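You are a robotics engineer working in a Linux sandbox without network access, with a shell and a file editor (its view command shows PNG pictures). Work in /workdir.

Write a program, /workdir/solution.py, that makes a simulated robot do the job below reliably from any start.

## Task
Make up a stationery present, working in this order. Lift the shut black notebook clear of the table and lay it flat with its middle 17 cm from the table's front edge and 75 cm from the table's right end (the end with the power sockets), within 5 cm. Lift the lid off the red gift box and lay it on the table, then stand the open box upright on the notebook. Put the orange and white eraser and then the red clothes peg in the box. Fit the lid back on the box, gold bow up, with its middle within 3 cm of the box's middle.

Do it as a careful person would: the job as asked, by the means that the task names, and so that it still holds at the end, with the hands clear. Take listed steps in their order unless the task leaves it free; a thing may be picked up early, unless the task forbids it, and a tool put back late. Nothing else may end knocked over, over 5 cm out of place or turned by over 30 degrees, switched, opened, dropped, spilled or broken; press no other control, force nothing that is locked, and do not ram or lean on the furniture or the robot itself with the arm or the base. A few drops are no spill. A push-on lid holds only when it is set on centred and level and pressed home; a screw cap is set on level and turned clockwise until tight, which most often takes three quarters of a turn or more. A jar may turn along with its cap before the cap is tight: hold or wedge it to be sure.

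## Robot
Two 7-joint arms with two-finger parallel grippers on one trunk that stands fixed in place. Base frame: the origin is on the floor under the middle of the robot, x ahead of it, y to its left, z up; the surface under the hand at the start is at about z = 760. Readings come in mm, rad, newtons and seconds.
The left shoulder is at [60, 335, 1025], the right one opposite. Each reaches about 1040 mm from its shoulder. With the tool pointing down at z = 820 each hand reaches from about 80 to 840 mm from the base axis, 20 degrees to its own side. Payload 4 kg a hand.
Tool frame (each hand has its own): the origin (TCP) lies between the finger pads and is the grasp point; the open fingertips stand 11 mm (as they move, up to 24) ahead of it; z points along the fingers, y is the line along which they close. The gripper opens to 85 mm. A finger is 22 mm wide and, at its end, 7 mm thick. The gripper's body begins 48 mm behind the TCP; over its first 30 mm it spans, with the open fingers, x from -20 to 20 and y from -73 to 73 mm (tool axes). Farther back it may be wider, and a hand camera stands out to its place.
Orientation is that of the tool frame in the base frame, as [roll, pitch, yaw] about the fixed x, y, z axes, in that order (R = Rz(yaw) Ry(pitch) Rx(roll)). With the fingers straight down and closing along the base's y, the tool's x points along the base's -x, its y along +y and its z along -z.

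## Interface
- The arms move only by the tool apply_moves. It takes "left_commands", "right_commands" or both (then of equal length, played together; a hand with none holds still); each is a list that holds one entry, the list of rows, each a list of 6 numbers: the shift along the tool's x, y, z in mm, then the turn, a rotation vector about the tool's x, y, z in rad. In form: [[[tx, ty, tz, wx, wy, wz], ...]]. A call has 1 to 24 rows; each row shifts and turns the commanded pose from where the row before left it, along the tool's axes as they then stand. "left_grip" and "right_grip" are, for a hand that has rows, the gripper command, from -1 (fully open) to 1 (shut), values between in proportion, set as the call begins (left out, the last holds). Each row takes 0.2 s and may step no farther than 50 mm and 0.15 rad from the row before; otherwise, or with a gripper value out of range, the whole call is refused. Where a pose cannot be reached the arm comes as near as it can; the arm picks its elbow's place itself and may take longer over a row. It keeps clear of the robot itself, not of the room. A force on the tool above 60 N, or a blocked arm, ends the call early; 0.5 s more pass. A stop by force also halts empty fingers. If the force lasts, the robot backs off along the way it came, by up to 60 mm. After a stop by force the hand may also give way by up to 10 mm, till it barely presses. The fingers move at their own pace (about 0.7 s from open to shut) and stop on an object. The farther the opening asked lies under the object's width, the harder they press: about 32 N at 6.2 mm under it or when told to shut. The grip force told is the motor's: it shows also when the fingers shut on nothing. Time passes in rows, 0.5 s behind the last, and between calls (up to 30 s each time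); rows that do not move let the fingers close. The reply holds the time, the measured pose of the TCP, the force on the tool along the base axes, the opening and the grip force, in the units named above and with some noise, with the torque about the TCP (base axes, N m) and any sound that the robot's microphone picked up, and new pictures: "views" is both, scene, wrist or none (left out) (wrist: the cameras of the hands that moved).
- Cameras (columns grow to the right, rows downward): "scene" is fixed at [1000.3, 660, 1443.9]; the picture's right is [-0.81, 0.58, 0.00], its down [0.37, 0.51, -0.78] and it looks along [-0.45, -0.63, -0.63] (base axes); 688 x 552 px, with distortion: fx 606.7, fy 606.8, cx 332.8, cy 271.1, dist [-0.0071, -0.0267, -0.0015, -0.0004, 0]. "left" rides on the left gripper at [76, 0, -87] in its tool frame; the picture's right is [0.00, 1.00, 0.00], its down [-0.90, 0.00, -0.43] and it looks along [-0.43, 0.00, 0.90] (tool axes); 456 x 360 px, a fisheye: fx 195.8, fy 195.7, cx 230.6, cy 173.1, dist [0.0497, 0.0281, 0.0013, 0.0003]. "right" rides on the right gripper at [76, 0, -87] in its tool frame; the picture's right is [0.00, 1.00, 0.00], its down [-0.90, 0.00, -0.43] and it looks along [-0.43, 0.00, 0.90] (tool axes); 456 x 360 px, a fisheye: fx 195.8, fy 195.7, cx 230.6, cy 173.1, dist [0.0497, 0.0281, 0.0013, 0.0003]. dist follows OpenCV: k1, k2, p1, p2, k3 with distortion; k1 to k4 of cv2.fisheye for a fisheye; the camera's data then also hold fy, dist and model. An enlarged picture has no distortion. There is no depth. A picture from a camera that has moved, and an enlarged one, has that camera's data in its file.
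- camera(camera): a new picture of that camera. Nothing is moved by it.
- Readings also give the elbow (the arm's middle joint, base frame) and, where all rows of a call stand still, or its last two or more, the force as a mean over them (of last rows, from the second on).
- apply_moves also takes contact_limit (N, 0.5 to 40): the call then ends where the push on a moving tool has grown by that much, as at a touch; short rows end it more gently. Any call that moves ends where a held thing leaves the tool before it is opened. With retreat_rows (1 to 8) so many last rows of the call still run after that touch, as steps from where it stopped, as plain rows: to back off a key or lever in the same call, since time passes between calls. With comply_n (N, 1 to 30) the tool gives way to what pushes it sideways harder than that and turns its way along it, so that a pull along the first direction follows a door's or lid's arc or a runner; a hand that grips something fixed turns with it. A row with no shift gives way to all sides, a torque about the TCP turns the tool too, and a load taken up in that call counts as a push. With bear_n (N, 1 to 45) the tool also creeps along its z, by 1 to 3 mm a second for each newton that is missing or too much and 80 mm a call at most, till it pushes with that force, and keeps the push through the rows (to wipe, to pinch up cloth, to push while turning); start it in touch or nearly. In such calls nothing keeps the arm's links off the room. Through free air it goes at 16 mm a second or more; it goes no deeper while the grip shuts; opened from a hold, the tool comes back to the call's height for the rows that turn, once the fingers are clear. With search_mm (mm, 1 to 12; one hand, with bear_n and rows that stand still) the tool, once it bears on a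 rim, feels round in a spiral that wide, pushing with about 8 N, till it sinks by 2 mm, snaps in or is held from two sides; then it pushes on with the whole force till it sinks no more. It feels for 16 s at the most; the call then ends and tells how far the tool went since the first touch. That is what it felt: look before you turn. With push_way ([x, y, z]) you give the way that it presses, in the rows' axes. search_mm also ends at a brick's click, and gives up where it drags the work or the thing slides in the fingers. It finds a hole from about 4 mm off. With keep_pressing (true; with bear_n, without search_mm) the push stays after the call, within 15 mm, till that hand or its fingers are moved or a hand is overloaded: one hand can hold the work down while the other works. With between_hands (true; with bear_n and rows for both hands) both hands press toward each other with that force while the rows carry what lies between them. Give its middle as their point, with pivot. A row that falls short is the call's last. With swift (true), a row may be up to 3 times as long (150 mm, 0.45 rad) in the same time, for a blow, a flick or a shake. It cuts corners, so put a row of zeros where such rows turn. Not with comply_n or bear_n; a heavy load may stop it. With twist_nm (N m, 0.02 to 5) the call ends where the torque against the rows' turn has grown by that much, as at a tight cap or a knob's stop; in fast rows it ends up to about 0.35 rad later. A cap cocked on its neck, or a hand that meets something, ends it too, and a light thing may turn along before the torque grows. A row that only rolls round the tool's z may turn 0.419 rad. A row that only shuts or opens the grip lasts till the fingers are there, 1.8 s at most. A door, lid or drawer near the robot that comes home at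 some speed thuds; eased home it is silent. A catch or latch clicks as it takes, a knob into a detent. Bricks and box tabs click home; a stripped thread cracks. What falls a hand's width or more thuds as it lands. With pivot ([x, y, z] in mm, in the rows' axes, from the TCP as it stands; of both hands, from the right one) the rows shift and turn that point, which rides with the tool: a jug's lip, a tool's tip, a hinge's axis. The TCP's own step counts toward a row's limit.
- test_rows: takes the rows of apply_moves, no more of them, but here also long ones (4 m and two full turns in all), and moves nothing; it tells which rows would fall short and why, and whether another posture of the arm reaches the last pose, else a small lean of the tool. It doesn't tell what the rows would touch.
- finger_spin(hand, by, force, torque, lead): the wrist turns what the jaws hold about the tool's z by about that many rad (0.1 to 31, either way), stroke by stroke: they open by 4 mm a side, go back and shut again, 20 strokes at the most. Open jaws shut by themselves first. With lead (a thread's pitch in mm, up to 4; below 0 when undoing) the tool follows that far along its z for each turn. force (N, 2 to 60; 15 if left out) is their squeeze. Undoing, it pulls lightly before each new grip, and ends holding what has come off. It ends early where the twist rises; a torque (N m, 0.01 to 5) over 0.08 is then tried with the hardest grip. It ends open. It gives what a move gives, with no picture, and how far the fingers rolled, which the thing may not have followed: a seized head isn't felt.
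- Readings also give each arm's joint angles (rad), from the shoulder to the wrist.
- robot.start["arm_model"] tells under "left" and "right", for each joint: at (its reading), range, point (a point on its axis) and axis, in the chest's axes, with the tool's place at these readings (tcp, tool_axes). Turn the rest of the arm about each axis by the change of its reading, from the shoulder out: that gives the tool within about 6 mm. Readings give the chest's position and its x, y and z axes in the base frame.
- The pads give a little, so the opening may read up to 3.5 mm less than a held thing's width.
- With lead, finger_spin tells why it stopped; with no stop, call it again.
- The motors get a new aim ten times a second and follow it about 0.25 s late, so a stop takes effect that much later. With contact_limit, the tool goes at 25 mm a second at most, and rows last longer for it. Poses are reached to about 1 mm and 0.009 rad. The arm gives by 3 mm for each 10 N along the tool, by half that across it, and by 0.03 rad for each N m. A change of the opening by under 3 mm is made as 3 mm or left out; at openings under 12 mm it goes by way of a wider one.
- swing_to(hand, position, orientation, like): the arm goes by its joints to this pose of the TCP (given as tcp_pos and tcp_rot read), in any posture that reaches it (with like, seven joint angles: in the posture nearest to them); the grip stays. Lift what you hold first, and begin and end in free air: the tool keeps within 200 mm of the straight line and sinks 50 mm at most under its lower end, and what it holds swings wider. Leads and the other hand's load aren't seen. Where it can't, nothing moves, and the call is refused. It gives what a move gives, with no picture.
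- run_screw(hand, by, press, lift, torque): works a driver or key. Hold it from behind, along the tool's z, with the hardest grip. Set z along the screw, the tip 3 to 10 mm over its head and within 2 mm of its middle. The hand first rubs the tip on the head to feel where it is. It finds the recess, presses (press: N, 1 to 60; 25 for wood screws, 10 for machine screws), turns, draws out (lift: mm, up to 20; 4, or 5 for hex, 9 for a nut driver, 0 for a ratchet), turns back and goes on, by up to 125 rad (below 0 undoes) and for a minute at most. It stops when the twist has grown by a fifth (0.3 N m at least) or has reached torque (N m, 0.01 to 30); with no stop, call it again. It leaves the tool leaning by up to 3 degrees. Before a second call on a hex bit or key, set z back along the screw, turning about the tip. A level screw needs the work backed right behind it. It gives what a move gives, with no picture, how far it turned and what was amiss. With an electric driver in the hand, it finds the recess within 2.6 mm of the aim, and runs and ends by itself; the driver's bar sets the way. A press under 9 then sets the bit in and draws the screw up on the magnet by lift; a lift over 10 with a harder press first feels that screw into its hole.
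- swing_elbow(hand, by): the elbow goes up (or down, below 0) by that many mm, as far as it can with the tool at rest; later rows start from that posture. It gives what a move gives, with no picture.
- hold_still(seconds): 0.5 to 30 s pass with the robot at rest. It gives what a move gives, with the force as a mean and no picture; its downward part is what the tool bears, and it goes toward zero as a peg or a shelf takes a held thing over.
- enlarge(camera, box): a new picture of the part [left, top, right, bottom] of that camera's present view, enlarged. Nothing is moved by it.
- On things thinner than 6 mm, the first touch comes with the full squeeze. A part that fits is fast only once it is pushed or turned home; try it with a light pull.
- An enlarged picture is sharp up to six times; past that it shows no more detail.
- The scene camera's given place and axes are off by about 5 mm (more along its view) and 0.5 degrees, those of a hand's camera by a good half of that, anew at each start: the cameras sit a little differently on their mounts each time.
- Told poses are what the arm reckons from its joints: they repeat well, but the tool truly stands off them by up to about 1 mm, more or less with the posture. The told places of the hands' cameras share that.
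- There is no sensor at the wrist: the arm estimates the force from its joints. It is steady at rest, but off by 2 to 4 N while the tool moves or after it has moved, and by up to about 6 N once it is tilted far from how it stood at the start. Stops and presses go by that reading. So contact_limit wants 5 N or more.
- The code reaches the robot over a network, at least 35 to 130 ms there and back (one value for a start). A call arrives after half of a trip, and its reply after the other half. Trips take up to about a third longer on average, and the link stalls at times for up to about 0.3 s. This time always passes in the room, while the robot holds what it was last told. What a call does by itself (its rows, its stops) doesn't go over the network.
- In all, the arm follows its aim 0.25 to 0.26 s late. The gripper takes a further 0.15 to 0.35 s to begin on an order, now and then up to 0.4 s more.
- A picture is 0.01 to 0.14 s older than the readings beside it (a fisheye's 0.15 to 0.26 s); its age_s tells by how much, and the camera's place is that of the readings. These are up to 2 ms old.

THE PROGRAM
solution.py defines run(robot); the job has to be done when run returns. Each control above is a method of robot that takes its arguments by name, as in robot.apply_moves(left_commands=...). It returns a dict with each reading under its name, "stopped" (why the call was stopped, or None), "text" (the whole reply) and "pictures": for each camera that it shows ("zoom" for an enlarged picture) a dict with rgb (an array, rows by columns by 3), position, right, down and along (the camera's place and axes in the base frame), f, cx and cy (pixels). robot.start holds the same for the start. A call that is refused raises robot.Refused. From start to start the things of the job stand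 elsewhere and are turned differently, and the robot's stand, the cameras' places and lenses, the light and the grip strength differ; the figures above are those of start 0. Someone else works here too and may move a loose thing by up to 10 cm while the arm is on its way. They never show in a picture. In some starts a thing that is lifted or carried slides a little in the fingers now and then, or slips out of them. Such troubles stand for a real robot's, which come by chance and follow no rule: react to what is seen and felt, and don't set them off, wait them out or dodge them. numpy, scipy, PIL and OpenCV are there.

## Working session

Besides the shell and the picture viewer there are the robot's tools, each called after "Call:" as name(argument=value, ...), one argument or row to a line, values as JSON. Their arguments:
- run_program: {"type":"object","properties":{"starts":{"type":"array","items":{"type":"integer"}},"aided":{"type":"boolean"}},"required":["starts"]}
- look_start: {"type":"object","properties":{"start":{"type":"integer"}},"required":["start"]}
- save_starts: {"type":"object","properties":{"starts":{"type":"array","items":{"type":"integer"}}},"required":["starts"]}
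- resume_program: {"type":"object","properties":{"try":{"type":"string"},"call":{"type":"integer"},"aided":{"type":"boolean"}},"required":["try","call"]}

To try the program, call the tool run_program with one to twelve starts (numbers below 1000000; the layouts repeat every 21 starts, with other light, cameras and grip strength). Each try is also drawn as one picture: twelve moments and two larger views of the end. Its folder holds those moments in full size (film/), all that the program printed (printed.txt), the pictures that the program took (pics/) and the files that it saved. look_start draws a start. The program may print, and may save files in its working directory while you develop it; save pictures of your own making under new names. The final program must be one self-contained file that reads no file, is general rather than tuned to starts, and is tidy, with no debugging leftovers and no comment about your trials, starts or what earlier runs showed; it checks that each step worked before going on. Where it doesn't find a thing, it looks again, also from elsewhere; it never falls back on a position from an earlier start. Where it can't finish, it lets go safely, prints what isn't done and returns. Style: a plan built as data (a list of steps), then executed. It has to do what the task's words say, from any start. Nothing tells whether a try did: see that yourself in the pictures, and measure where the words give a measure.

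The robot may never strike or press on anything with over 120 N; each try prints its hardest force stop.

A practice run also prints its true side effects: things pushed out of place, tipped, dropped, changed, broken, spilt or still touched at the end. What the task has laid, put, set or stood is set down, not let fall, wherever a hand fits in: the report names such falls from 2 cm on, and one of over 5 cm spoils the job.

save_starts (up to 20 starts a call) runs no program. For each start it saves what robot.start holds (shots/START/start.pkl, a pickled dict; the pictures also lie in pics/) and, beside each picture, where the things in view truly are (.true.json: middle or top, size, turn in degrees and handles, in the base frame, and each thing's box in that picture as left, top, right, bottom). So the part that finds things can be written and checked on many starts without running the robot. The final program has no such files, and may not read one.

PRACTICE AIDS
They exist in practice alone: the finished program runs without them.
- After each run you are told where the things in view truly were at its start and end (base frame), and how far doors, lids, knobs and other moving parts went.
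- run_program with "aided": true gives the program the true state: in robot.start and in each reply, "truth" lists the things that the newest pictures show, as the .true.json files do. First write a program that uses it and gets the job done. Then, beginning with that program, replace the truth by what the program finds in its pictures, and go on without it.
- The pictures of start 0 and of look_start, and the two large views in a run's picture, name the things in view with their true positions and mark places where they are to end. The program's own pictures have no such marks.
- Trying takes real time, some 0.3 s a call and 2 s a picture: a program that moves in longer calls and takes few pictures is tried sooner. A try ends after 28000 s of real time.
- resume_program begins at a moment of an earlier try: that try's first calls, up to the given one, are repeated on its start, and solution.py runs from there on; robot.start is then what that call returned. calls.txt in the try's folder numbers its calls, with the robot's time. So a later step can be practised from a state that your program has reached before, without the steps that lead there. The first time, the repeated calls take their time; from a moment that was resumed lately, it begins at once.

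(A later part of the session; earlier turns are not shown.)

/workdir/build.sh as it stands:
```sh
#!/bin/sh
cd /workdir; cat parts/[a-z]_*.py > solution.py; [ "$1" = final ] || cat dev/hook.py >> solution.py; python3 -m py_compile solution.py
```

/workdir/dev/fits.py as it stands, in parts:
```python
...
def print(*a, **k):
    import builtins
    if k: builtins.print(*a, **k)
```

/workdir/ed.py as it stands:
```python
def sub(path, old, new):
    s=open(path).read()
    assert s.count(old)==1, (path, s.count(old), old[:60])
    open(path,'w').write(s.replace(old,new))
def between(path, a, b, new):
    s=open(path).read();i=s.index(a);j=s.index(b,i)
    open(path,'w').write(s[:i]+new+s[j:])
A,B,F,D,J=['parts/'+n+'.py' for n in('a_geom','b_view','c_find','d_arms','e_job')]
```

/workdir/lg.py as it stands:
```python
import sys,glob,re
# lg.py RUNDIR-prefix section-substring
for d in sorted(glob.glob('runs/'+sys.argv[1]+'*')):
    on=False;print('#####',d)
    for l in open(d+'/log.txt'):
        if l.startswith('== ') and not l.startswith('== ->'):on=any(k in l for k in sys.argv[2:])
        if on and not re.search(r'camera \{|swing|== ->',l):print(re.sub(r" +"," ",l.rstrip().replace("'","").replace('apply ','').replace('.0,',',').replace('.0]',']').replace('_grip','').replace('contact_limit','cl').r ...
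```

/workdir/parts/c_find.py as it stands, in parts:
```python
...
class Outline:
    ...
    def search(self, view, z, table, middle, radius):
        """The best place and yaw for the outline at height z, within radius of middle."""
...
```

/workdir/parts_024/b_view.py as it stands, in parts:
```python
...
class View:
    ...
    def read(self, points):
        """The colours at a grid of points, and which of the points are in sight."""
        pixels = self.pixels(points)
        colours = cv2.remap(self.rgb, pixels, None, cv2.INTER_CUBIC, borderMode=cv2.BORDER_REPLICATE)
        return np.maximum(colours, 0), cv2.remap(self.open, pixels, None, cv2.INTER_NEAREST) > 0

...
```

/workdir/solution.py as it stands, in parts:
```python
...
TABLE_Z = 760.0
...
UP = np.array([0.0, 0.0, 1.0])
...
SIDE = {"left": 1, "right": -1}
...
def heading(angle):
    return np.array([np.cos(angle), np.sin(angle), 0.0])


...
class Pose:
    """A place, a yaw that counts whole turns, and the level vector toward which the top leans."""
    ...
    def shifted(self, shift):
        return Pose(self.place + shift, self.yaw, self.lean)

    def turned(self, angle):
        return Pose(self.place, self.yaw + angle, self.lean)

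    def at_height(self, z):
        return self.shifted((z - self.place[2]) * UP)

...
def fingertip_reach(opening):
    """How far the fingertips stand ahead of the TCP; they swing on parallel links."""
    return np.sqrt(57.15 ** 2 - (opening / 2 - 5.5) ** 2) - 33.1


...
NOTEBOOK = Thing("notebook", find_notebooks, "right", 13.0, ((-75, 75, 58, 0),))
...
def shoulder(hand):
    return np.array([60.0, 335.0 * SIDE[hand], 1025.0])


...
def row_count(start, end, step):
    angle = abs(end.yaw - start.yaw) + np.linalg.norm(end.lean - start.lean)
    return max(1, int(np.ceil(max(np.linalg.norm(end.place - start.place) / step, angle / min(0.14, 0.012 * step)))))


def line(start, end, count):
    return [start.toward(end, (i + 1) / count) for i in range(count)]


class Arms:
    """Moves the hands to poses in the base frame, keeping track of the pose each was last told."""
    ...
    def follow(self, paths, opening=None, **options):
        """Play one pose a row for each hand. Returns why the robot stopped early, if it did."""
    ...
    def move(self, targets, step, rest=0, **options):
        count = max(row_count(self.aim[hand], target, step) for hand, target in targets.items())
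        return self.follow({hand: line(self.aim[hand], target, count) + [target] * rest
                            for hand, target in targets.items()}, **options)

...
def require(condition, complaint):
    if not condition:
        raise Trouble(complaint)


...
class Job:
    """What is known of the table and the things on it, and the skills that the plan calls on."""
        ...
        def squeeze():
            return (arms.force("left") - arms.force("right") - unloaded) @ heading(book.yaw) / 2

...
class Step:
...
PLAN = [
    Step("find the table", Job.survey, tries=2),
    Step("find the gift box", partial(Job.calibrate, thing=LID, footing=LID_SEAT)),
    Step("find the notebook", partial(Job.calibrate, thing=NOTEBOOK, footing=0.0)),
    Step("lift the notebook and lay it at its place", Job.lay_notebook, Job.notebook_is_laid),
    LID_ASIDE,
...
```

```bash
cd /workdir && cat > nb.py <<'E'
import glob,re,sys
import numpy as np
pat=re.compile(r'l \[\s*(-?\d+)\s+(-?\d+)\s+(-?\d+)\] F\[\s*(-?\d+)\s+(-?\d+)\s+(-?\d+)\] w([\d.]+) r \[\s*(-?\d+)\s+(-?\d+)\s+(-?\d+)\] F\[\s*(-?\d+)\s+(-?\d+)\s+(-?\d+)\] w([\d.]+)(.*)')
rows=[]
for g in sys.argv[1:]:
  for d in sorted(glob.glob('runs/'+g+'*')):
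    try: L=open(d+'/log.txt').read().split('\n')
    except FileNotFoundError: continue
    prev=None
    for l in L:
        m=pat.search(l)
        if not m:
            if 'TRUE' not in l: prev=None
            continue
        v=np.array(m.groups()[:14],float)
        if prev is not None and prev[2]<790 and np.hypot(*prev[3:5])>8 and v[2]>prev[2]+8:
            yaw=np.degrees(np.arctan2(prev[1]-prev[8],prev[0]-prev[7])); span=np.hypot(prev[1]-prev[8],prev[0]-prev[7])
            rows.append((yaw,d[5:],'at %4d %4d span %3d Fz %3d %3d  F %2d  w %.1f %.1f -> dz %3d F %2d %s'%(prev[0],prev[1],span,prev[5],prev[12],np.hypot(*prev[3:5]),prev[6],prev[13],v[2]-v[9],np.hypot(*v[3:5]),'LOST' if 'left the' in m.group(15) else '')))
        prev=v
for y,d,t in sorted(rows): print('%4d %-13s %s'%(y,d,t))
E
python3 nb.py 017 018 019 020 021 024 027
```

```text
  54 020_start47   at  509 -191 span 138 Fz   3   3  F 11  w 60.8 61.2 -> dz   1 F 14 
  55 017_start26   at  508 -184 span 138 Fz   1   4  F 13  w 60.9 60.5 -> dz  -1 F 14 
  64 017_start21   at  575 -131 span 138 Fz   1   4  F 12  w 60.4 60.9 -> dz  -1 F 15 
  64 021_start63   at  579 -138 span 139 Fz   2   2  F 14  w 60.5 60.5 -> dz  -1 F 13 
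  65 019_start42   at  577 -124 span 137 Fz   4   4  F 13  w 60.3 60.3 -> dz   0 F 15 
  65 024_start84   at  576 -132 span 137 Fz   3   3  F 14  w 60.9 61.2 -> dz  -1 F 15 
  65 018_start42   at  582 -126 span 138 Fz   5   2  F 13  w 60.9 60.0 -> dz   0 F 15 
  66 020_start49   at  448   -9 span 177 Fz   4   5  F 18  w 60.8 57.9 -> dz   1 F 18 
  67 017_start28   at  444  -17 span 176 Fz   3   5  F 14  w 60.4 60.8 -> dz  -1 F 14 
  74 018_start51   at  492 -128 span 137 Fz   4   2  F 15  w 60.8 60.4 -> dz  -2 F 16 
  74 019_start51   at  492 -128 span 138 Fz   5   4  F 17  w 60.8 60.8 -> dz  -4 F 17 
  75 017_start30   at  491 -128 span 137 Fz   4   4  F 14  w 60.8 60.8 -> dz  -2 F 13 
  75 024_start82   at  486 -237 span 137 Fz   3   3  F 15  w 60.8 60.1 -> dz  -5 F 14 
  75 021_start61   at  492 -240 span 137 Fz   4  -1  F 13  w 60.7 60.7 -> dz  -5 F 12 
  78 021_start48   at  483  -28 span 177 Fz   3   3  F 15  w 60.8 60.3 -> dz   0 F 14 
  78 017_start27   at  482  -28 span 178 Fz   2   3  F 11  w 60.8 60.4 -> dz  -2 F 13 
  78 020_start48   at  483  -28 span 177 Fz   4   2  F 16  w 60.8 60.3 -> dz   0 F 15 
  79 021_start69   at  482  -28 span 177 Fz   4   6  F 15  w 60.8 60.3 -> dz   0 F 16 
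  85 018_start59   at  521   16 span 138 Fz   3   2  F 14  w 60.4 60.4 -> dz   1 F 13 
  85 024_start80   at  522   16 span 138 Fz   4   2  F 15  w 60.8 60.5 -> dz   1 F 14 
  85 017_start33   at  558 -127 span 177 Fz   4   3  F 15  w 60.8 60.4 -> dz  -5 F 15 
  85 024_start75   at  557 -126 span 178 Fz   4   1  F 17  w 60.7 60.5 -> dz  -4 F 15 
  85 018_start54   at  557 -127 span 178 Fz   3   1  F 15  w 60.8 60.5 -> dz  -4 F 12 
  86 024_start85   at  468 -186 span 179 Fz   6  -2  F 13  w 60.9 60.4 -> dz  -4 F 12 
  87 019_start43   at  469 -186 span 178 Fz   3  -1  F 14  w 60.5 60.5 -> dz  -4 F 12 
  87 021_start64   at  466 -187 span 177 Fz   4  -3  F 15  w 60.7 60.5 -> dz  -4 F 14 
  87 018_start43   at  468 -186 span 178 Fz   4   1  F 15  w 60.8 60.5 -> dz  -4 F 12 
  87 017_start22   at  467 -186 span 178 Fz   6   1  F 14  w 60.8 60.5 -> dz  -5 F 14 
  87 021_start74   at  603  -81 span 178 Fz   3   2  F 13  w 60.8 60.5 -> dz  -3 F 12 
  88 020_start53   at  600  -78 span 178 Fz   5   0  F 15  w 60.7 60.4 -> dz  -2 F 13 
  91 017_start25   at  455 -187 span 178 Fz   4   0  F 15  w 60.5 60.5 -> dz  -4 F 14 
  91 020_start46   at  456 -187 span 178 Fz   3   0  F 14  w 60.8 60.4 -> dz  -4 F 11 
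  91 021_start46   at  455 -187 span 178 Fz   3   0  F 13  w 60.8 60.4 -> dz  -5 F 13 
  93 024_start83   at  488 -240 span 179 Fz   5   0  F 18  w 60.8 60.0 -> dz  -7 F 16 
  93 017_start20   at  460 -258 span 176 Fz   3   0  F 16  w 61.3 60.8 -> dz  -7 F 15 
  94 021_start62   at  458 -237 span 177 Fz   5  -1  F 17  w 61.2 60.5 -> dz  -7 F 15 
 101 020_start57   at  509 -252 span 138 Fz   4  -1  F 16  w 60.8 60.3 -> dz  -7 F 16 
 101 024_start78   at  508 -256 span 136 Fz   4  -1  F 16  w 60.8 60.5 -> dz  -8 F 14 
 105 021_start74   at  446 -292 span 176 Fz   7   0  F 15  w 60.8 60.5 -> dz  -6 F 12 
 105 020_start53   at  444 -291 span 176 Fz   3  -2  F 16  w 60.7 60.4 -> dz  -7 F 14 
 105 021_start53   at  441 -289 span 177 Fz   4  -2  F 17  w 60.7 60.4 -> dz  -8 F 15 
 109 020_start58   at  538 -221 span 136 Fz   4   2  F 16  w 60.8 60.5 -> dz  -7 F 14 
 109 024_start79   at  538 -222 span 138 Fz   6   1  F 16  w 60.8 60.5 -> dz  -8 F 15 
 112 018_start44   at  489 -260 span 137 Fz   5   0  F 15  w 60.7 60.4 -> dz  -8 F 13 
 113 021_start65   at  488 -254 span 138 Fz   8  -2  F 19  w 61.1 60.1 -> dz -10 F 15 
 113 019_start44   at  486 -262 span 137 Fz   4   1  F 17  w 60.7 59.7 -> dz  -8 F 14 
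 113 017_start23   at  490 -260 span 138 Fz   7  -1  F 17  w 60.8 59.9 -> dz  -7 F 15 
 113 024_start86   at  489 -256 span 136 Fz   4  -3  F 16  w 60.9 60.0 -> dz  -7 F 13 
 117 024_start77   at  476 -260 span 178 Fz   5  -1  F 16  w 61.2 60.5 -> dz  -8 F 13 
 117 020_start56   at  445 -312 span 177 Fz   6  -2  F 18  w 61.2 60.4 -> dz -10 F 15 
 125 021_start66   at  423 -297 span 138 Fz   8   1  F 15  w 61.2 60.4 -> dz  -7 F 12 
 126 018_start45   at  417 -298 span 138 Fz   4   0  F 15  w 61.2 60.4 -> dz -10 F 14 
 127 017_start24   at  416 -297 span 137 Fz   6  -1  F 17  w 61.3 59.9 -> dz  -9 F 14 
 127 018_start45   at  416 -298 span 138 Fz   8   0  F 15  w 55.2 60.4 -> dz -12 F  1 LOST
 132 018_start50   at  539 -148 span 138 Fz   6   0  F 14  w 60.9 60.3 -> dz  -8 F 12 
 132 024_start76   at  409 -139 span 178 Fz   7  -1  F 16  w 60.7 60.5 -> dz  -9 F 12 
 132 020_start55   at  405 -137 span 177 Fz   9  -2  F 16  w 61.2 60.5 -> dz  -8 F 13 
 132 024_start76   at  406 -138 span 177 Fz   8   0  F 15  w 56.8 60.5 -> dz  -7 F  1 LOST
 133 019_start50   at  539 -149 span 138 Fz   8   0  F 17  w 60.9 60.3 -> dz  -9 F 12 
 133 017_start29   at  540 -148 span 137 Fz   7   0  F 14  w 61.2 60.5 -> dz  -9 F 13 
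 139 027_start136  at  464 -174 span 139 Fz   2   1  F 14  w 56.9 60.5 -> dz  -9 F 12 
 140 021_start60   at  432 -274 span 178 Fz   3   1  F 12  w 60.7 60.4 -> dz  -5 F 10 
 140 024_start81   at  402 -314 span 176 Fz   5  -2  F 17  w 61.2 60.3 -> dz  -9 F 14 
 140 027_start115  at  464 -175 span 137 Fz   6  -1  F 15  w 62.5 60.5 -> dz -10 F 15 
 140 027_start136  at  465 -175 span 137 Fz   4   0  F 15  w 55.8 60.5 -> dz  -8 F  1 LOST
 140 027_start115  at  464 -176 span 138 Fz  10  -1  F 17  w 53.2 60.5 -> dz -11 F  0 LOST
 140 020_start52   at  506 -142 span 137 Fz   6  -1  F 16  w 60.8 60.5 -> dz  -8 F 12 
```

```bash
cd /workdir && cat > nb2.py <<'E'
import glob,re,sys
import numpy as np
pat=re.compile(r'l \[\s*(-?\d+)\s+(-?\d+)\s+(-?\d+)\] F\[\s*(-?\d+)\s+(-?\d+)\s+(-?\d+)\] w([\d.]+) r \[\s*(-?\d+)\s+(-?\d+)\s+(-?\d+)\] F\[\s*(-?\d+)\s+(-?\d+)\s+(-?\d+)\] w([\d.]+)(.*)')
D=[]
for g in sys.argv[1:]:
  for d in sorted(glob.glob('runs/'+g+'*')):
    try: L=open(d+'/log.txt').read().split('\n')
    except FileNotFoundError: continue
    for l in L:
        m=pat.search(l)
        if not m or 'left the' in l: continue
        v=np.array(m.groups()[:14],float)
        if 820<v[2]<845 and np.hypot(*v[3:5])>8:
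            al=v[:2]-v[7:9]; al/=np.linalg.norm(al); F=(v[3:5]-v[10:12])@al/2
            for side,p in((1,v[:3]),(-1,v[7:10])):
                r=np.array([60,335*side])-p[:2]; R=np.linalg.norm(r)
                D.append((side,F,side*al@r/R,R,p[2]-836.5))
D=np.array(D)
for name,sel in (('all',D[:,0]!=0),('left',D[:,0]>0),('right',D[:,0]<0)):
    s,F,c,R,dz=D[sel].T
    for nm,A in (('k F c + b',np.c_[F*c,np.ones(len(F))]),('k F c R/600 + b',np.c_[F*c*R/600,np.ones(len(F))])):
        x=np.linalg.lstsq(A,dz,rcond=None)[0]; print(name,nm,np.round(x,2),'rms %.2f'%np.std(A@x-dz),'raw range',dz.min(),dz.max(),'R',R.min().round(),R.max().round())
E
python3 nb2.py 017 018 019 020 021 024 027; grep -n "class EdgeHold" -A22 parts/e_job.py; grep -n "def lay_notebook" -A50 parts/e_job.py
```

```text
all k F c + b [-0.37 -0.46] rms 0.96 raw range -7.5 2.5 R 352.0 752.0
all k F c R/600 + b [-0.38 -0.34] rms 0.71 raw range -7.5 2.5 R 352.0 752.0
left k F c + b [-0.45 -0.18] rms 0.67 raw range -7.5 -1.5 R 518.0 752.0
left k F c R/600 + b [-0.35 -0.82] rms 0.66 raw range -7.5 -1.5 R 518.0 752.0
right k F c + b [-0.23 -0.19] rms 0.62 raw range -3.5 2.5 R 352.0 581.0
right k F c R/600 + b [-0.3  -0.21] rms 0.61 raw range -3.5 2.5 R 352.0 581.0
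47:class EdgeHold:
48-    """The notebook between the fingertips of both hands, by its short or by its long edges."""
49-    book: Pose      # its yaw runs from the right hand to the left
50-    half: float     # from the middle to the edges that are held
51-    angle: float    # from the notebook's length to that yaw
52-    opening = 60.0
53-    lean = 0.2
54-    approach = 13.0  # the gap beside the edges while the fingers come down
55-    force = 16.0
56-
57-    def hands(self, book, gap):
58-        """Both hands' poses with this gap to the edges, leaning outward, their cameras toward the right."""
59-        along, reach = heading(book.yaw), fingertip_reach(self.opening)
60-        span = self.half + gap + 11 * np.cos(self.lean) + reach * np.sin(self.lean)
61-        rise = 1.5 - NOTEBOOK.height + reach * np.cos(self.lean) + 11 * np.sin(self.lean)
62-        return {hand: Pose(book.place + side * span * along + rise * UP, book.yaw + (side - 1) * np.pi,
63-                           side * self.lean * along) for hand, side in SIDE.items()}
64-
65-
66-class Job:
67-    """What is known of the table and the things on it, and the skills that the plan calls on."""
68-
69-    def __init__(self, robot):
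301:    def lay_notebook(self):
302-        """Lift the notebook between the fingertips of both hands and lay it at its place."""
303-        arms, corner = self.arms, self.table.corner
304-        for _ in range(4):
305-            seen = self.locate(NOTEBOOK)
306-            book = Pose(seen.place, seen.yaw).at_height(TABLE_Z + NOTEBOOK.height)
307-            holds = self.holds_for(book)
308-            if holds:
309-                break
310-            self.slide_notebook(book)
311-        require(holds, "the notebook will not slide to where both hands reach it")
312-        hold, book = holds[0], holds[0].book
313-        goals = [(np.hypot(x, y), Pose(corner.outer(GOAL + (x, y, NOTEBOOK.height)), corner.yaw + QUARTER))
314-                 for x, y in product(range(-36, 37, 12), repeat=2) if np.hypot(x, y) < 37]
315-        goal = cheapest(((cost, pose) for cost, pose in goals if self.is_free(hold, pose)),
316-                        "the notebook's place is not free")
317-
318-        arms.rise(*SIDE)
319-        beside = hold.hands(book, hold.approach)
320-        arms.go({hand: pose.at_height(TRAVEL_Z) for hand, pose in beside.items()}, opening=hold.opening)
321-        require(arms.feel(beside, 8.0, 7.0), "the fingers met something beside the notebook")
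322-        arms.move(beside, 2.0, rest=3)
323-        unloaded = arms.force("left") - arms.force("right")
324-
325-        def squeeze():
326-            return (arms.force("left") - arms.force("right") - unloaded) @ heading(book.yaw) / 2
327-
328-        gap = hold.approach
329-        try:
330-            while gap > -16 and squeeze() < hold.force - 2:
331-                gap = min(gap, 0.0) - max(1.5, 0.45 * (hold.force - squeeze()))
332-                arms.move(hold.hands(book, gap), 2.0, rest=3)
333-            for end, step in ((book.shifted(55 * UP), 8.0), (goal.shifted(55 * UP), 12.0), (goal, 6.0)):
334-                require(squeeze() > hold.force / 2, "the notebook is not between the hands")
335-                path = [hold.hands(pose, gap) for pose in line(book, end, row_count(book, end, step)) + [end] * 3]
336-                book = end
337-                stopped = arms.follow({hand: [poses[hand] for poses in path] for hand in SIDE})
338-                require(not stopped, stopped)
339-        finally:
340-            lift = arms.aim["left"].place[2] - hold.hands(goal, 0.0)["left"].place[2]
341-            if lift > 3:
342-                arms.move({hand: arms.aim[hand].shifted(-lift * UP) for hand in SIDE}, 6.0, contact_limit=10)
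343-            outward = (7 - gap) * heading(book.yaw)
344-            arms.move({hand: arms.aim[hand].shifted(side * outward) for hand, side in SIDE.items()}, 3.0)
345-            self.known[NOTEBOOK] = book.turned(-hold.angle).at_height(TABLE_Z + NOTEBOOK.height)
346-        arms.rise(*SIDE)
347-
348-    def notebook_is_laid(self):
349-        book = self.locate(NOTEBOOK)
350-        return apart(self.table.corner.inner(book.place), GOAL) < 43 and abs(NOTEBOOK.footing(book)) < 6
351-
```

```bash
cd /workdir && python3 - <<'E'
from ed import *
sub(J,'''    force = 16.0

    def hands(self, book, gap):
        """Both hands' poses with this gap to the edges, leaning outward, their cameras toward the right."""
        along, reach = heading(book.yaw), fingertip_reach(self.opening)
        span = self.half + gap + 11 * np.cos(self.lean) + reach * np.sin(self.lean)
        rise = 1.5 - NOTEBOOK.height + reach * np.cos(self.lean) + 11 * np.sin(self.lean)
        return {hand: Pose(book.place + side * span * along + rise * UP, book.yaw + (side - 1) * np.pi,
                           side * self.lean * along) for hand, side in SIDE.items()}
''','''    force = 16.0
    lever = 800.0    # a hand this far from its shoulder, and pushed toward it, sinks by as much as it gives way

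    def hands(self, book, gap):
        """Both hands' poses with this gap to the edges, leaning outward, their cameras toward the right.

        A gap below zero squeezes; a hand that would then sink onto the table is aimed that much higher.
        """
        reach, poses = fingertip_reach(self.opening), {}
        span = self.half + gap + 11 * np.cos(self.lean) + reach * np.sin(self.lean)
        rise = 1.5 - NOTEBOOK.height + reach * np.cos(self.lean) + 11 * np.sin(self.lean)
        for hand, side in SIDE.items():
            outward = side * heading(book.yaw)
            place = book.place + span * outward
            sag = max(-gap, 0.0) * max((shoulder(hand) - place) @ outward, 0.0) / self.lever
            poses[hand] = Pose(place + (rise + sag) * UP, book.yaw + (side - 1) * np.pi, self.lean * outward)
        return poses
''')
s=open(J).read()
a=s.index('        gap = hold.approach\n        try:'); b=s.index('    def notebook_is_laid')
s=s[:a]+'''        def lead(books, gaps):
            path = [hold.hands(*stage) for stage in product(books, gaps)]
            stopped = arms.follow({hand: [poses[hand] for poses in path + path[-1:] * 3] for hand in SIDE})
            require(not stopped, stopped)

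        def change_gap(old, new):
            lead([book], np.linspace(old, new, int(abs(new - old) / 2) + 2)[1:])
            return new

        gap = hold.approach
        try:
            while gap > -16 and squeeze() < hold.force - 2:
                gap = change_gap(gap, min(gap, 0.0) - max(1.5, 0.45 * (hold.force - squeeze())))
            for end, step in ((book.shifted(55 * UP), 8.0), (goal.shifted(55 * UP), 12.0), (goal, 6.0)):
                require(squeeze() > hold.force / 2, "the notebook is not between the hands")
                start, book = book, end
                lead(line(start, end, row_count(start, end, step)), [gap])
            change_gap(gap, 7.0)
        except self.errors:
            arms.move({hand: arms.aim[hand].at_height(beside[hand].place[2]) for hand in SIDE}, 6.0, contact_limit=10)
            outward = (7 - min(gap, -8.0)) * heading(book.yaw)
            arms.move({hand: arms.aim[hand].shifted(side * outward) for hand, side in SIDE.items()}, 3.0)
            raise
        finally:
            self.known[NOTEBOOK] = book.turned(-hold.angle).at_height(TABLE_Z + NOTEBOOK.height)
        arms.rise(*SIDE)

'''+s[b:]
open(J,'w').write(s)
E
./build.sh && cat >> solution.py <<'E'
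PLAN[4:-1] = []
E
python3 -c "import ast;ast.parse(open('solution.py').read())"; awk 'length>120' parts/*.py
```

```text
(no output)
```

Call:
run_program(
  starts=[115,136,76,45,81,66,50,47],
  aided=true,
)

```text
start 115: the program ran to its end; ended at 116 s after 54 calls; force stops 0; side effects: none; picture: runs/028_start115/film.png
truly, at the start (base frame, mm): notebook middle [520.0, -219.0, 766.0], turned 141.0 degrees; front strip top [540.0, -50.0, 760.0], turned -90.0 degrees; box lid middle [680.0, 100.0, 822.0], turned -90.0 degrees; craft table middle [845.0, -50.0, 380.0], turned -90.0 degrees; gift box middle [680.0, 100.0, 791.0], turned -90.0 degrees; eraser middle [732.0, -180.0, 766.0], turned 108.0 degrees; clothes peg middle [467.0, 387.0, 764.0], turned 0.0 degrees; red clothes peg leg middle [471.0, 393.0, 764.0], turned to -0.0 degrees (shut 0.0, open 15.0)
truly, at the end (base frame, mm): notebook middle [584.0, -115.0, 766.0], turned 90.0 degrees; front strip top [540.0, -50.0, 760.0], turned -90.0 degrees; box lid middle [680.0, 100.0, 822.0], turned -90.0 degrees; craft table middle [845.0, -50.0, 380.0], turned -90.0 degrees; gift box middle [680.0, 100.0, 791.0], turned -90.0 degrees; eraser middle [732.0, -180.0, 766.0], turned 108.0 degrees; clothes peg middle [467.0, 387.0, 764.0], turned 0.0 degrees; red clothes peg leg middle [471.0, 393.0, 764.0], turned to -0.0 degrees (shut 0.0, open 15.0); wrapped sweet middle [721.0, 601.0, 772.0], turned -99.0 degrees
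truly, parts that move: red clothes peg leg turns from 0 (shut) to 15 (open) degrees: -0 at the start, -0 to -0 on the way, -0 at the end; glue gun trigger turns from 0 (shut) to 20 (open) degrees: -0 at the start, -0 to -0 on the way, -0 at the end; glue gun switch turns from -12 (shut) to 12 (open) degrees: 12 at the start, 12 to 12 on the way, 12 at the end; glue gun stand turns from 55 (shut) to 0 (open) degrees: -0 at the start, -0 to -0 on the way, -0 at the end
The present is made up.
calls 54

start 136: the program ran to its end; ended at 117 s after 55 calls; force stops 0; side effects: none; picture: runs/028_start136/film.png
truly, at the start (base frame, mm): notebook middle [520.0, -219.0, 766.0], turned 141.0 degrees; front strip top [540.0, -50.0, 760.0], turned -90.0 degrees; box lid middle [680.0, 100.0, 822.0], turned -90.0 degrees; craft table middle [845.0, -50.0, 380.0], turned -90.0 degrees; gift box middle [680.0, 100.0, 791.0], turned -90.0 degrees; eraser middle [732.0, -180.0, 766.0], turned 108.0 degrees; clothes peg middle [467.0, 387.0, 764.0], turned 0.0 degrees; red clothes peg leg middle [471.0, 393.0, 764.0], turned to -0.0 degrees (shut 0.0, open 15.0)
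truly, at the end (base frame, mm): notebook middle [588.0, -122.0, 766.0], turned 90.0 degrees; front strip top [540.0, -50.0, 760.0], turned -90.0 degrees; box lid middle [680.0, 100.0, 822.0], turned -90.0 degrees; craft table middle [845.0, -50.0, 380.0], turned -90.0 degrees; gift box middle [680.0, 100.0, 791.0], turned -90.0 degrees; eraser middle [732.0, -180.0, 766.0], turned 108.0 degrees; clothes peg middle [467.0, 387.0, 764.0], turned 0.0 degrees; red clothes peg leg middle [471.0, 393.0, 764.0], turned to -0.0 degrees (shut 0.0, open 15.0); wrapped sweet middle [721.0, 601.0, 772.0], turned -99.0 degrees
truly, parts that move: red clothes peg leg turns from 0 (shut) to 15 (open) degrees: -0 at the start, -0 to -0 on the way, -0 at the end; glue gun trigger turns from 0 (shut) to 20 (open) degrees: -0 at the start, -0 to -0 on the way, -0 at the end; glue gun switch turns from -12 (shut) to 12 (open) degrees: 12 at the start, 12 to 12 on the way, 12 at the end; glue gun stand turns from 55 (shut) to 0 (open) degrees: -0 at the start, -0 to -0 on the way, -0 at the end
The present is made up.
calls 55

start 76: the program ran to its end; ended at 119 s after 55 calls; force stops 0; side effects: none; picture: runs/028_start76/film.png
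truly, at the start (base frame, mm): notebook middle [466.0, -199.0, 766.0], turned -136.0 degrees; front strip top [490.0, -50.0, 760.0], turned -90.0 degrees; box lid middle [630.0, 100.0, 822.0], turned -90.0 degrees; craft table middle [795.0, -50.0, 380.0], turned -90.0 degrees; gift box middle [630.0, 100.0, 791.0], turned -90.0 degrees; eraser middle [705.0, -158.0, 766.0], turned 75.0 degrees; clothes peg middle [439.0, 168.0, 764.0], turned -46.0 degrees; red clothes peg leg middle [446.0, 170.0, 764.0], turned to -0.0 degrees (shut 0.0, open 15.0); glue gun switch middle [756.0, -301.0, 782.0], turned to 12.0 degrees (shut -12.0, open 12.0)
truly, at the end (base frame, mm): notebook middle [541.0, -118.0, 766.0], turned -180.0 degrees; front strip top [490.0, -50.0, 760.0], turned -90.0 degrees; box lid middle [630.0, 100.0, 822.0], turned -90.0 degrees; craft table middle [795.0, -50.0, 380.0], turned -90.0 degrees; gift box middle [630.0, 100.0, 791.0], turned -90.0 degrees; eraser middle [705.0, -158.0, 766.0], turned 75.0 degrees; clothes peg middle [439.0, 168.0, 764.0], turned -46.0 degrees; red clothes peg leg middle [446.0, 170.0, 764.0], turned to -0.0 degrees (shut 0.0, open 15.0); glue gun cord middle [746.0, -537.0, 766.0]
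truly, parts that move: red clothes peg leg turns from 0 (shut) to 15 (open) degrees: -0 at the start, -0 to -0 on the way, -0 at the end; glue gun switch turns from -12 (shut) to 12 (open) degrees: 12 at the start, 12 to 12 on the way, 12 at the end; glue gun trigger turns from 0 (shut) to 20 (open) degrees: -0 at the start, -0 to -0 on the way, -0 at the end; glue gun stand turns from 55 (shut) to 0 (open) degrees: -0 at the start, -0 to -0 on the way, -0 at the end
The present is made up.
calls 55

start 45: the program ran to its end; ended at 136 s after 63 calls; force stops 0; side effects: none; picture: runs/028_start45/film.png
truly, at the start (base frame, mm): notebook middle [517.0, -502.0, 766.0], turned 126.0 degrees; front strip top [490.0, -100.0, 760.0], turned -90.0 degrees; box lid middle [630.0, 50.0, 822.0], turned -90.0 degrees; craft table middle [795.0, -100.0, 380.0], turned -90.0 degrees; gift box middle [630.0, 50.0, 791.0], turned -90.0 degrees; eraser middle [692.0, -260.0, 766.0], turned 98.0 degrees; clothes peg middle [585.0, 300.0, 764.0], turned -155.0 degrees; red clothes peg leg middle [584.0, 292.0, 764.0], turned to -0.0 degrees (shut 0.0, open 15.0)
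truly, at the end (base frame, mm): notebook middle [535.0, -170.0, 766.0], turned 90.0 degrees; front strip top [490.0, -100.0, 760.0], turned -90.0 degrees; box lid middle [630.0, 50.0, 822.0], turned -90.0 degrees; craft table middle [795.0, -100.0, 380.0], turned -90.0 degrees; gift box middle [630.0, 50.0, 791.0], turned -90.0 degrees; eraser middle [692.0, -260.0, 766.0], turned 98.0 degrees; clothes peg middle [585.0, 300.0, 764.0], turned -155.0 degrees; red clothes peg leg middle [584.0, 292.0, 764.0], turned to -0.0 degrees (shut 0.0, open 15.0)
truly, parts that move: red clothes peg leg turns from 0 (shut) to 15 (open) degrees: -0 at the start, -0 to -0 on the way, -0 at the end; glue gun switch turns from -12 (shut) to 12 (open) degrees: 12 at the start, 12 to 12 on the way, 12 at the end; glue gun trigger turns from 0 (shut) to 20 (open) degrees: -0 at the start, -0 to -0 on the way, -0 at the end; glue gun stand turns from 55 (shut) to 0 (open) degrees: -0 at the start, -0 to -0 on the way, -0 at the end
The present is made up.
calls 63

start 81: the program ran to its end; ended at 140 s after 64 calls; force stops 0; side effects: none; picture: runs/028_start81/film.png
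truly, at the start (base frame, mm): notebook middle [443.0, -480.0, 766.0], turned 51.0 degrees; front strip top [490.0, -50.0, 760.0], turned -90.0 degrees; box lid middle [630.0, 100.0, 822.0], turned -90.0 degrees; craft table middle [795.0, -50.0, 380.0], turned -90.0 degrees; gift box middle [630.0, 100.0, 791.0], turned -90.0 degrees; eraser middle [696.0, -152.0, 766.0], turned -72.0 degrees; clothes peg middle [456.0, 443.0, 764.0], turned 21.0 degrees; red clothes peg leg middle [457.0, 450.0, 764.0], turned to -0.0 degrees (shut 0.0, open 15.0); hot glue stick middle [797.0, -307.0, 834.0], turned 11.0 degrees; glue gun feed collar middle [821.0, -302.0, 822.0], slid to -0.0 (shut 0.0, open 4.0); glue gun middle [808.0, -305.0, 800.0], turned 11.0 degrees; glue gun trigger middle [814.0, -304.0, 788.0], turned to -0.0 degrees (shut 0.0, open 20.0); glitter bauble middle [799.0, -213.0, 775.0], turned 41.0 degrees
truly, at the end (base frame, mm): notebook middle [535.0, -116.0, 766.0], turned 0.0 degrees; front strip top [490.0, -50.0, 760.0], turned -90.0 degrees; box lid middle [630.0, 100.0, 822.0], turned -90.0 degrees; craft table middle [795.0, -50.0, 380.0], turned -90.0 degrees; gift box middle [630.0, 100.0, 791.0], turned -90.0 degrees; eraser middle [696.0, -152.0, 766.0], turned -72.0 degrees; clothes peg middle [456.0, 443.0, 764.0], turned 21.0 degrees; red clothes peg leg middle [457.0, 450.0, 764.0], turned to -0.0 degrees (shut 0.0, open 15.0)
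truly, parts that move: red clothes peg leg turns from 0 (shut) to 15 (open) degrees: -0 at the start, -0 to -0 on the way, -0 at the end; glue gun feed collar slides from 0 (shut) to 4 (open) mm: -0 at the start, -0 to -0 on the way, -0 at the end; glue gun trigger turns from 0 (shut) to 20 (open) degrees: -0 at the start, -0 to -0 on the way, -0 at the end; glue gun switch turns from -12 (shut) to 12 (open) degrees: 12 at the start, 12 to 12 on the way, 12 at the end
The present is made up.
calls 64

start 66: the program ran to its end; ended at 139 s after 64 calls; force stops 0; side effects: none; picture: runs/028_start66/film.png
truly, at the start (base frame, mm): notebook middle [517.0, -502.0, 766.0], turned 126.0 degrees; front strip top [490.0, -100.0, 760.0], turned -90.0 degrees; box lid middle [630.0, 50.0, 822.0], turned -90.0 degrees; craft table middle [795.0, -100.0, 380.0], turned -90.0 degrees; gift box middle [630.0, 50.0, 791.0], turned -90.0 degrees; eraser middle [692.0, -260.0, 766.0], turned 98.0 degrees; clothes peg middle [585.0, 300.0, 764.0], turned -155.0 degrees; red clothes peg leg middle [584.0, 292.0, 764.0], turned to -0.0 degrees (shut 0.0, open 15.0)
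truly, at the end (base frame, mm): notebook middle [539.0, -176.0, 766.0], turned 90.0 degrees; front strip top [490.0, -100.0, 760.0], turned -90.0 degrees; box lid middle [630.0, 50.0, 822.0], turned -90.0 degrees; craft table middle [795.0, -100.0, 380.0], turned -90.0 degrees; gift box middle [630.0, 50.0, 791.0], turned -90.0 degrees; eraser middle [692.0, -260.0, 766.0], turned 98.0 degrees; clothes peg middle [585.0, 300.0, 764.0], turned -155.0 degrees; red clothes peg leg middle [584.0, 292.0, 764.0], turned to -0.0 degrees (shut 0.0, open 15.0)
truly, parts that move: red clothes peg leg turns from 0 (shut) to 15 (open) degrees: -0 at the start, -0 to -0 on the way, -0 at the end; glue gun switch turns from -12 (shut) to 12 (open) degrees: 12 at the start, 12 to 12 on the way, 12 at the end; glue gun feed collar slides from 0 (shut) to 4 (open) mm: -0 at the start, -0 to -0 on the way, -0 at the end; glue gun trigger turns from 0 (shut) to 20 (open) degrees: -0 at the start, -0 to -0 on the way, -0 at the end; glue gun stand turns from 55 (shut) to 0 (open) degrees: -0 at the start, -0 to -0 on the way, -0 at the end
The present is made up.
calls 64

start 50: the program ran to its end; ended at 117 s after 54 calls; force stops 0; side effects: none; picture: runs/028_start50/film.png
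truly, at the start (base frame, mm): notebook middle [584.0, -195.0, 766.0], turned -47.0 degrees; front strip top [540.0, -50.0, 760.0], turned -90.0 degrees; box lid middle [680.0, 100.0, 822.0], turned -90.0 degrees; craft table middle [845.0, -50.0, 380.0], turned -90.0 degrees; gift box middle [680.0, 100.0, 791.0], turned -90.0 degrees; eraser middle [742.0, -122.0, 766.0], turned 41.0 degrees; clothes peg middle [558.0, 170.0, 764.0], turned 35.0 degrees; red clothes peg leg middle [557.0, 178.0, 764.0], turned to -0.0 degrees (shut 0.0, open 15.0)
truly, at the end (base frame, mm): notebook middle [588.0, -124.0, 766.0], turned -90.0 degrees; front strip top [540.0, -50.0, 760.0], turned -90.0 degrees; box lid middle [680.0, 100.0, 822.0], turned -90.0 degrees; craft table middle [845.0, -50.0, 380.0], turned -90.0 degrees; gift box middle [680.0, 100.0, 791.0], turned -90.0 degrees; eraser middle [742.0, -122.0, 766.0], turned 41.0 degrees; clothes peg middle [558.0, 170.0, 764.0], turned 35.0 degrees; red clothes peg leg middle [557.0, 178.0, 764.0], turned to -0.0 degrees (shut 0.0, open 15.0); wrapped sweet middle [721.0, 601.0, 772.0], turned -99.0 degrees
truly, parts that move: red clothes peg leg turns from 0 (shut) to 15 (open) degrees: -0 at the start, -0 to -0 on the way, -0 at the end; glue gun trigger turns from 0 (shut) to 20 (open) degrees: -0 at the start, -0 to -0 on the way, -0 at the end; glue gun stand turns from 55 (shut) to 0 (open) degrees: -0 at the start, -0 to -0 on the way, -0 at the end; glue gun switch turns from -12 (shut) to 12 (open) degrees: 12 at the start, 12 to 12 on the way, 12 at the end
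The present is made up.
calls 54

start 47: the program ran to its end; ended at 138 s after 66 calls; force stops 0; side effects: none; picture: runs/028_start47/film.png
truly, at the start (base frame, mm): notebook middle [499.0, -524.0, 766.0], turned -125.0 degrees; front strip top [490.0, -50.0, 760.0], turned -90.0 degrees; box lid middle [630.0, 100.0, 822.0], turned -90.0 degrees; craft table middle [795.0, -50.0, 380.0], turned -90.0 degrees; gift box middle [630.0, 100.0, 791.0], turned -90.0 degrees; eraser middle [724.0, -159.0, 766.0], turned -14.0 degrees; clothes peg middle [510.0, 86.0, 764.0], turned 35.0 degrees; red clothes peg leg middle [509.0, 94.0, 764.0], turned to -0.0 degrees (shut 0.0, open 15.0); hot glue stick middle [797.0, -307.0, 834.0], turned 11.0 degrees
truly, at the end (base frame, mm): notebook middle [535.0, -119.0, 766.0], turned -89.0 degrees; front strip top [490.0, -50.0, 760.0], turned -90.0 degrees; box lid middle [630.0, 100.0, 822.0], turned -90.0 degrees; craft table middle [795.0, -50.0, 380.0], turned -90.0 degrees; gift box middle [630.0, 100.0, 791.0], turned -90.0 degrees; eraser middle [724.0, -159.0, 766.0], turned -14.0 degrees; clothes peg middle [510.0, 86.0, 764.0], turned 35.0 degrees; wrapped sweet middle [671.0, 601.0, 772.0], turned -99.0 degrees; wrapped sweet middle [671.0, 679.0, 772.0], turned -84.0 degrees; wrapped sweet middle [707.0, 601.0, 772.0], turned -90.0 degrees; glue gun cord middle [746.0, -537.0, 766.0]
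truly, parts that move: red clothes peg leg turns from 0 (shut) to 15 (open) degrees: -0 at the start, -0 to -0 on the way, -0 at the end; glue gun trigger turns from 0 (shut) to 20 (open) degrees: -0 at the start, -0 to -0 on the way, -0 at the end; glue gun stand turns from 55 (shut) to 0 (open) degrees: -0 at the start, -0 to -0 on the way, -0 at the end; glue gun switch turns from -12 (shut) to 12 (open) degrees: 12 at the start, 12 to 12 on the way, 12 at the end
The present is made up.
calls 66
```

```bash
cd /workdir && python3 nb.py 028; python3 lg.py 028_start115 "lift the notebook" | cut -c1-200; python3 lg.py 028_start81 "lift the notebook" | cut -c1-200 | tail -22; cat inj.sh
```

```text
  55 028_start47   at  525 -202 span 137 Fz   1   0  F 13  w 60.5 60.5 -> dz  -1 F 13 
 125 028_start66   at  424 -300 span 138 Fz   0   1  F 16  w 60.4 60.0 -> dz   1 F 18 
 126 028_start45   at  452 -291 span 138 Fz  -3  -1  F 13  w 60.4 60.0 -> dz   1 F 15 
 132 028_start50   at  540 -148 span 138 Fz  -1   0  F 13  w 60.3 60.3 -> dz   1 F 13 
 132 028_start76   at  405 -137 span 177 Fz   1  -1  F 15  w 60.5 60.5 -> dz   0 F 17 
 140 028_start136  at  465 -176 span 137 Fz  -3  -1  F 17  w 60.5 60.5 -> dz   1 F 17 
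 140 028_start81   at  399 -317 span 177 Fz  -1  -2  F 15  w 60.3 60.8 -> dz   0 F 14 
 140 028_start115  at  465 -175 span 137 Fz   0  -1  F 15  w 60.5 60.5 -> dz   0 F 16 
##### runs/028_start115
== lift the notebook and lay it at its place
 35 t68 {right: -0.41} r [ 518 -278 890] F[1 0 0] w60.5
 36 t69 {right: -0.41} r [ 518 -278 890] F[1 0 0] w60.5
 see notebook 0.90 [ 517.9 -217.5 773. ] yaw 50.8 lean [ 0.1 -0.2]
 38 t74 {left: -0.41, right: -0.41} l [ 454 -166 889] F[0 0 1] w60.5 r [ 582 -269 889] F[2 0 0] w60.1
 39 t79 {cl: 7.0} l [ 454 -166 781] F[0 1 2] w60.5 r [ 582 -269 781] F[ 2 0 -1] w60.1
 40 t80 l [ 454 -166 781] F[0 1 2] w60.5 r [ 582 -269 781] F[ 2 0 -1] w60.1
 41 t83 l [ 464 -174 782] F[-8 6 0] w60.5 r [ 571 -262 782] F[ 9 -7 -2] w60.5
 TRUE notebook [518, -218, 767] 141.0 0 [761, 774]
 42 t85 l [ 465 -175 783] F[-12 9 0] w60.5 r [ 571 -262 783] F[ 12 -10 -1] w60.5
 43 t88 l [ 464 -176 838] F[-12 11 0] w60.5 r [ 570 -262 838] F[ 13 -11 -1] w60.5
 TRUE notebook [517, -219, 823] 141.0 0 [816, 830]
 44 t91 l [586 -47 838] F[-2 13 0] w60.7 r [ 586 -184 837] F[ 2 -13 0] w60.5
 TRUE notebook [586, -115, 823] 90.0 1 [815, 831]
 45 t94 l [586 -47 783] F[-2 13 0] w60.7 r [ 586 -185 782] F[ 1 -11 -1] w60.5
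 TRUE notebook [585, -115, 768] 90.0 1 [760, 776]
 46 t97 l [584 -41 781] F[-1 0 1] w60.5 r [ 584 -191 781] F[0 0 0] w60.5
 TRUE notebook [584, -115, 766] 90.0 0 [760, 773]
 47 t99 l [584 -40 890] F[0 0 2] w60.5 r [ 584 -192 889] F[-1 0 0] w60.1
 48 t103 {left: -0.41} l [341 478 950] F[-1 1 1] w60.5
 50 t111 {right: -0.41} r [ 584 -176 890] F[0 1 0] w60.5
 51 t112 {right: -0.41} r [ 584 -176 890] F[0 0 0] w60.5
 see notebook 0.78 [ 583. -112.9 773.9] yaw 0.1 lean [-1.8 -0.2]
 44 t87 {right: -0.41} r [ 467 -432 890] F[ 0 0 -1] w60.3
 see notebook 0.94 [ 468.5 -371.9 772.2] yaw 140.4 lean [-1.4 0.8]
 46 t92 {left: -0.41, right: -0.41} l [ 388 -307 888] F[0 0 0] w60.3 r [ 548 -438 890] F[-2 -1 1] w60.3
 47 t94 {left: -0.41, right: -0.41} l [ 391 -306 890] F[-1 -1 0] w60.3 r [ 547 -437 890] F[-1 -1 1] w60.3
 48 t99 {cl: 7.0} l [ 390 -307 782] F[-1 2 0] w60.3 r [ 546 -437 782] F[0 0 0] w60.3
 49 t100 l [ 390 -307 782] F[-1 2 0] w60.3 r [ 546 -437 782] F[-1 0 0] w60.3
 50 t104 l [ 399 -316 783] F[-11 10 0] w60.3 r [ 536 -430 783] F[ 8 -9 -1] w60.8
 TRUE notebook [466, -374, 768] 51.0 0 [761, 775]
 51 t105 l [ 399 -317 784] F[-12 10 -1] w60.3 r [ 536 -430 784] F[ 10 -10 -2] w60.8
 52 t108 l [ 399 -317 839] F[-10 11 0] w60.3 r [ 535 -430 839] F[ 10 -11 -2] w60.8
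 TRUE notebook [466, -375, 823] 51.0 0 [817, 830]
 53 t113 l [540 -27 837] F[-3 13 -1] w60.3 r [ 538 -205 838] F[ 2 -14 -1] w60.8
 TRUE notebook [537, -116, 823] 0.0 1 [816, 830]
 54 t114 l [540 -27 837] F[-2 13 -1] w60.3 r [ 538 -205 838] F[ 2 -14 -1] w60.8
 55 t117 l [540 -27 782] F[-2 12 0] w60.3 r [ 537 -205 782] F[ 2 -12 -1] w60.8
 TRUE notebook [536, -116, 767] 0.0 0 [760, 774]
 56 t120 l [539 -21 782] F[-1 0 1] w60.3 r [ 536 -212 781] F[ 0 0 -1] w60.3
 57 t122 l [538 -20 890] F[-1 -1 0] w60.3 r [ 536 -212 890] F[-1 -1 -1] w60.3
 58 t125 {left: -0.41} l [341 480 951] F[0 2 1] w60.3
 60 t133 {right: -0.41} r [ 537 -176 890] F[ 0 -2 -1] w60.3
 61 t134 {right: -0.41} r [ 536 -176 890] F[ 0 -2 -1] w60.3
 see notebook 0.92 [ 537.5 -115.9 771.6] yaw 89.9 lean [-1.2 1.2]
#!/bin/sh
cd /workdir; ./build.sh; echo "CASES = $1" >> solution.py; cat dev/inject.py >> solution.py; python3 -m py_compile solution.py
```

```bash
cd /workdir && ./build.sh && cat >> solution.py <<'E'
PLAN[4:-1] = []
_lay, _loc, _follow, _N = Job.lay_notebook, Job.locate, Arms.follow, [0, False]
def _locate(self, thing):
    p = _loc(self, thing)
    return p.shifted(125 * heading(p.yaw)) if _N[0] == 1 and _N[1] else p
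def _fol(self, paths, *a, **k):
    if _N[0] == 2 and _N[1] and len(paths) == 2 and 830 < self.aim['left'].place[2] < 850 and len(paths['left']) > 6 and not k:
        out = paths['left'][0].place - paths['right'][0].place; out /= np.linalg.norm(out)
        paths = {h: [p.shifted(SIDE[h] * min(i, 4) * 3 * out) for i, p in enumerate(ps)] for h, ps in paths.items()}
    return _follow(self, paths, *a, **k)
def _layit(job):
    _N[0] += 1; _N[1] = True
    try: return _lay(job)
    finally: _N[1] = False
Job.locate, Arms.follow = _locate, _fol
PLAN[3] = Step(PLAN[3].name, _layit, PLAN[3].check)
E
```

```text
(no output)
```

Call:
run_program(
  starts=[112,122],
  aided=true,
)

```text
start 112: the program ran to its end; ended at 203 s after 86 calls; force stops 0; side effects: none; picture: runs/029_start112/film.png
truly, at the start (base frame, mm): notebook middle [372.0, -101.0, 766.0], turned 157.0 degrees; front strip top [440.0, 0.0, 760.0], turned -90.0 degrees; box lid middle [580.0, 150.0, 822.0], turned -90.0 degrees; craft table middle [745.0, 0.0, 380.0], turned -90.0 degrees; gift box middle [580.0, 150.0, 791.0], turned -90.0 degrees; eraser middle [713.0, -25.0, 766.0], turned -69.0 degrees; clothes peg middle [411.0, 492.0, 764.0], turned 106.0 degrees; hot glue stick middle [747.0, -257.0, 834.0], turned 11.0 degrees; glue gun switch middle [706.0, -251.0, 782.0], turned to 12.0 degrees (shut -12.0, open 12.0); glitter bauble middle [749.0, -163.0, 775.0], turned 41.0 degrees; glue gun middle [758.0, -255.0, 800.0], turned 11.0 degrees; glue gun trigger middle [764.0, -254.0, 788.0], turned to -0.0 degrees (shut 0.0, open 20.0); red clothes peg leg middle [404.0, 494.0, 764.0], turned to -0.0 degrees (shut 0.0, open 15.0)
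truly, at the end (base frame, mm): notebook middle [491.0, -71.0, 766.0], turned -180.0 degrees; front strip top [440.0, 0.0, 760.0], turned -90.0 degrees; box lid middle [580.0, 150.0, 822.0], turned -90.0 degrees; craft table middle [745.0, 0.0, 380.0], turned -90.0 degrees; gift box middle [580.0, 150.0, 791.0], turned -90.0 degrees; eraser middle [713.0, -25.0, 766.0], turned -69.0 degrees; clothes peg middle [411.0, 492.0, 764.0], turned 106.0 degrees; red clothes peg leg middle [404.0, 494.0, 764.0], turned to -0.0 degrees (shut 0.0, open 15.0); glue gun cord middle [696.0, -487.0, 766.0]; glue gun plug middle [673.0, -735.0, 806.0], turned 180.0 degrees
truly, parts that move: glue gun switch turns from -12 (shut) to 12 (open) degrees: 12 at the start, 12 to 12 on the way, 12 at the end; glue gun trigger turns from 0 (shut) to 20 (open) degrees: -0 at the start, -0 to -0 on the way, -0 at the end; red clothes peg leg turns from 0 (shut) to 15 (open) degrees: -0 at the start, -0 to -0 on the way, -0 at the end
lift the notebook and lay it at its place: the fingertips did not come down on the notebook
lift the notebook and lay it at its place: the notebook is not between the hands
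The present is made up.
calls 86

start 122: the program ran to its end; ended at 207 s after 92 calls; force stops 0; side effects: none; picture: runs/029_start122/film.png
truly, at the start (base frame, mm): notebook middle [515.0, -50.0, 766.0], turned -95.0 degrees; front strip top [540.0, 0.0, 760.0], turned -90.0 degrees; box lid middle [680.0, 150.0, 822.0], turned -90.0 degrees; craft table middle [845.0, 0.0, 380.0], turned -90.0 degrees; gift box middle [680.0, 150.0, 791.0], turned -90.0 degrees; eraser middle [696.0, -227.0, 766.0], turned 146.0 degrees; clothes peg middle [582.0, 465.0, 764.0], turned 12.0 degrees; red clothes peg leg middle [584.0, 472.0, 764.0], turned to -0.0 degrees (shut 0.0, open 15.0)
truly, at the end (base frame, mm): notebook middle [584.0, -76.0, 766.0], turned -90.0 degrees; front strip top [540.0, 0.0, 760.0], turned -90.0 degrees; box lid middle [680.0, 150.0, 822.0], turned -90.0 degrees; craft table middle [845.0, 0.0, 380.0], turned -90.0 degrees; gift box middle [680.0, 150.0, 791.0], turned -90.0 degrees; eraser middle [696.0, -227.0, 766.0], turned 146.0 degrees; clothes peg middle [582.0, 465.0, 764.0], turned 12.0 degrees; red clothes peg leg middle [584.0, 472.0, 764.0], turned to -0.0 degrees (shut 0.0, open 15.0)
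truly, parts that move: red clothes peg leg turns from 0 (shut) to 15 (open) degrees: -0 at the start, -0 to -0 on the way, -0 at the end; glue gun switch turns from -12 (shut) to 12 (open) degrees: 12 at the start, 12 to 12 on the way, 12 at the end; glue gun trigger turns from 0 (shut) to 20 (open) degrees: -0 at the start, -0 to -0 on the way, -0 at the end
lift the notebook and lay it at its place: the notebook is not between the hands
lift the notebook and lay it at its place: the notebook is not between the hands
The present is made up.
calls 92
```

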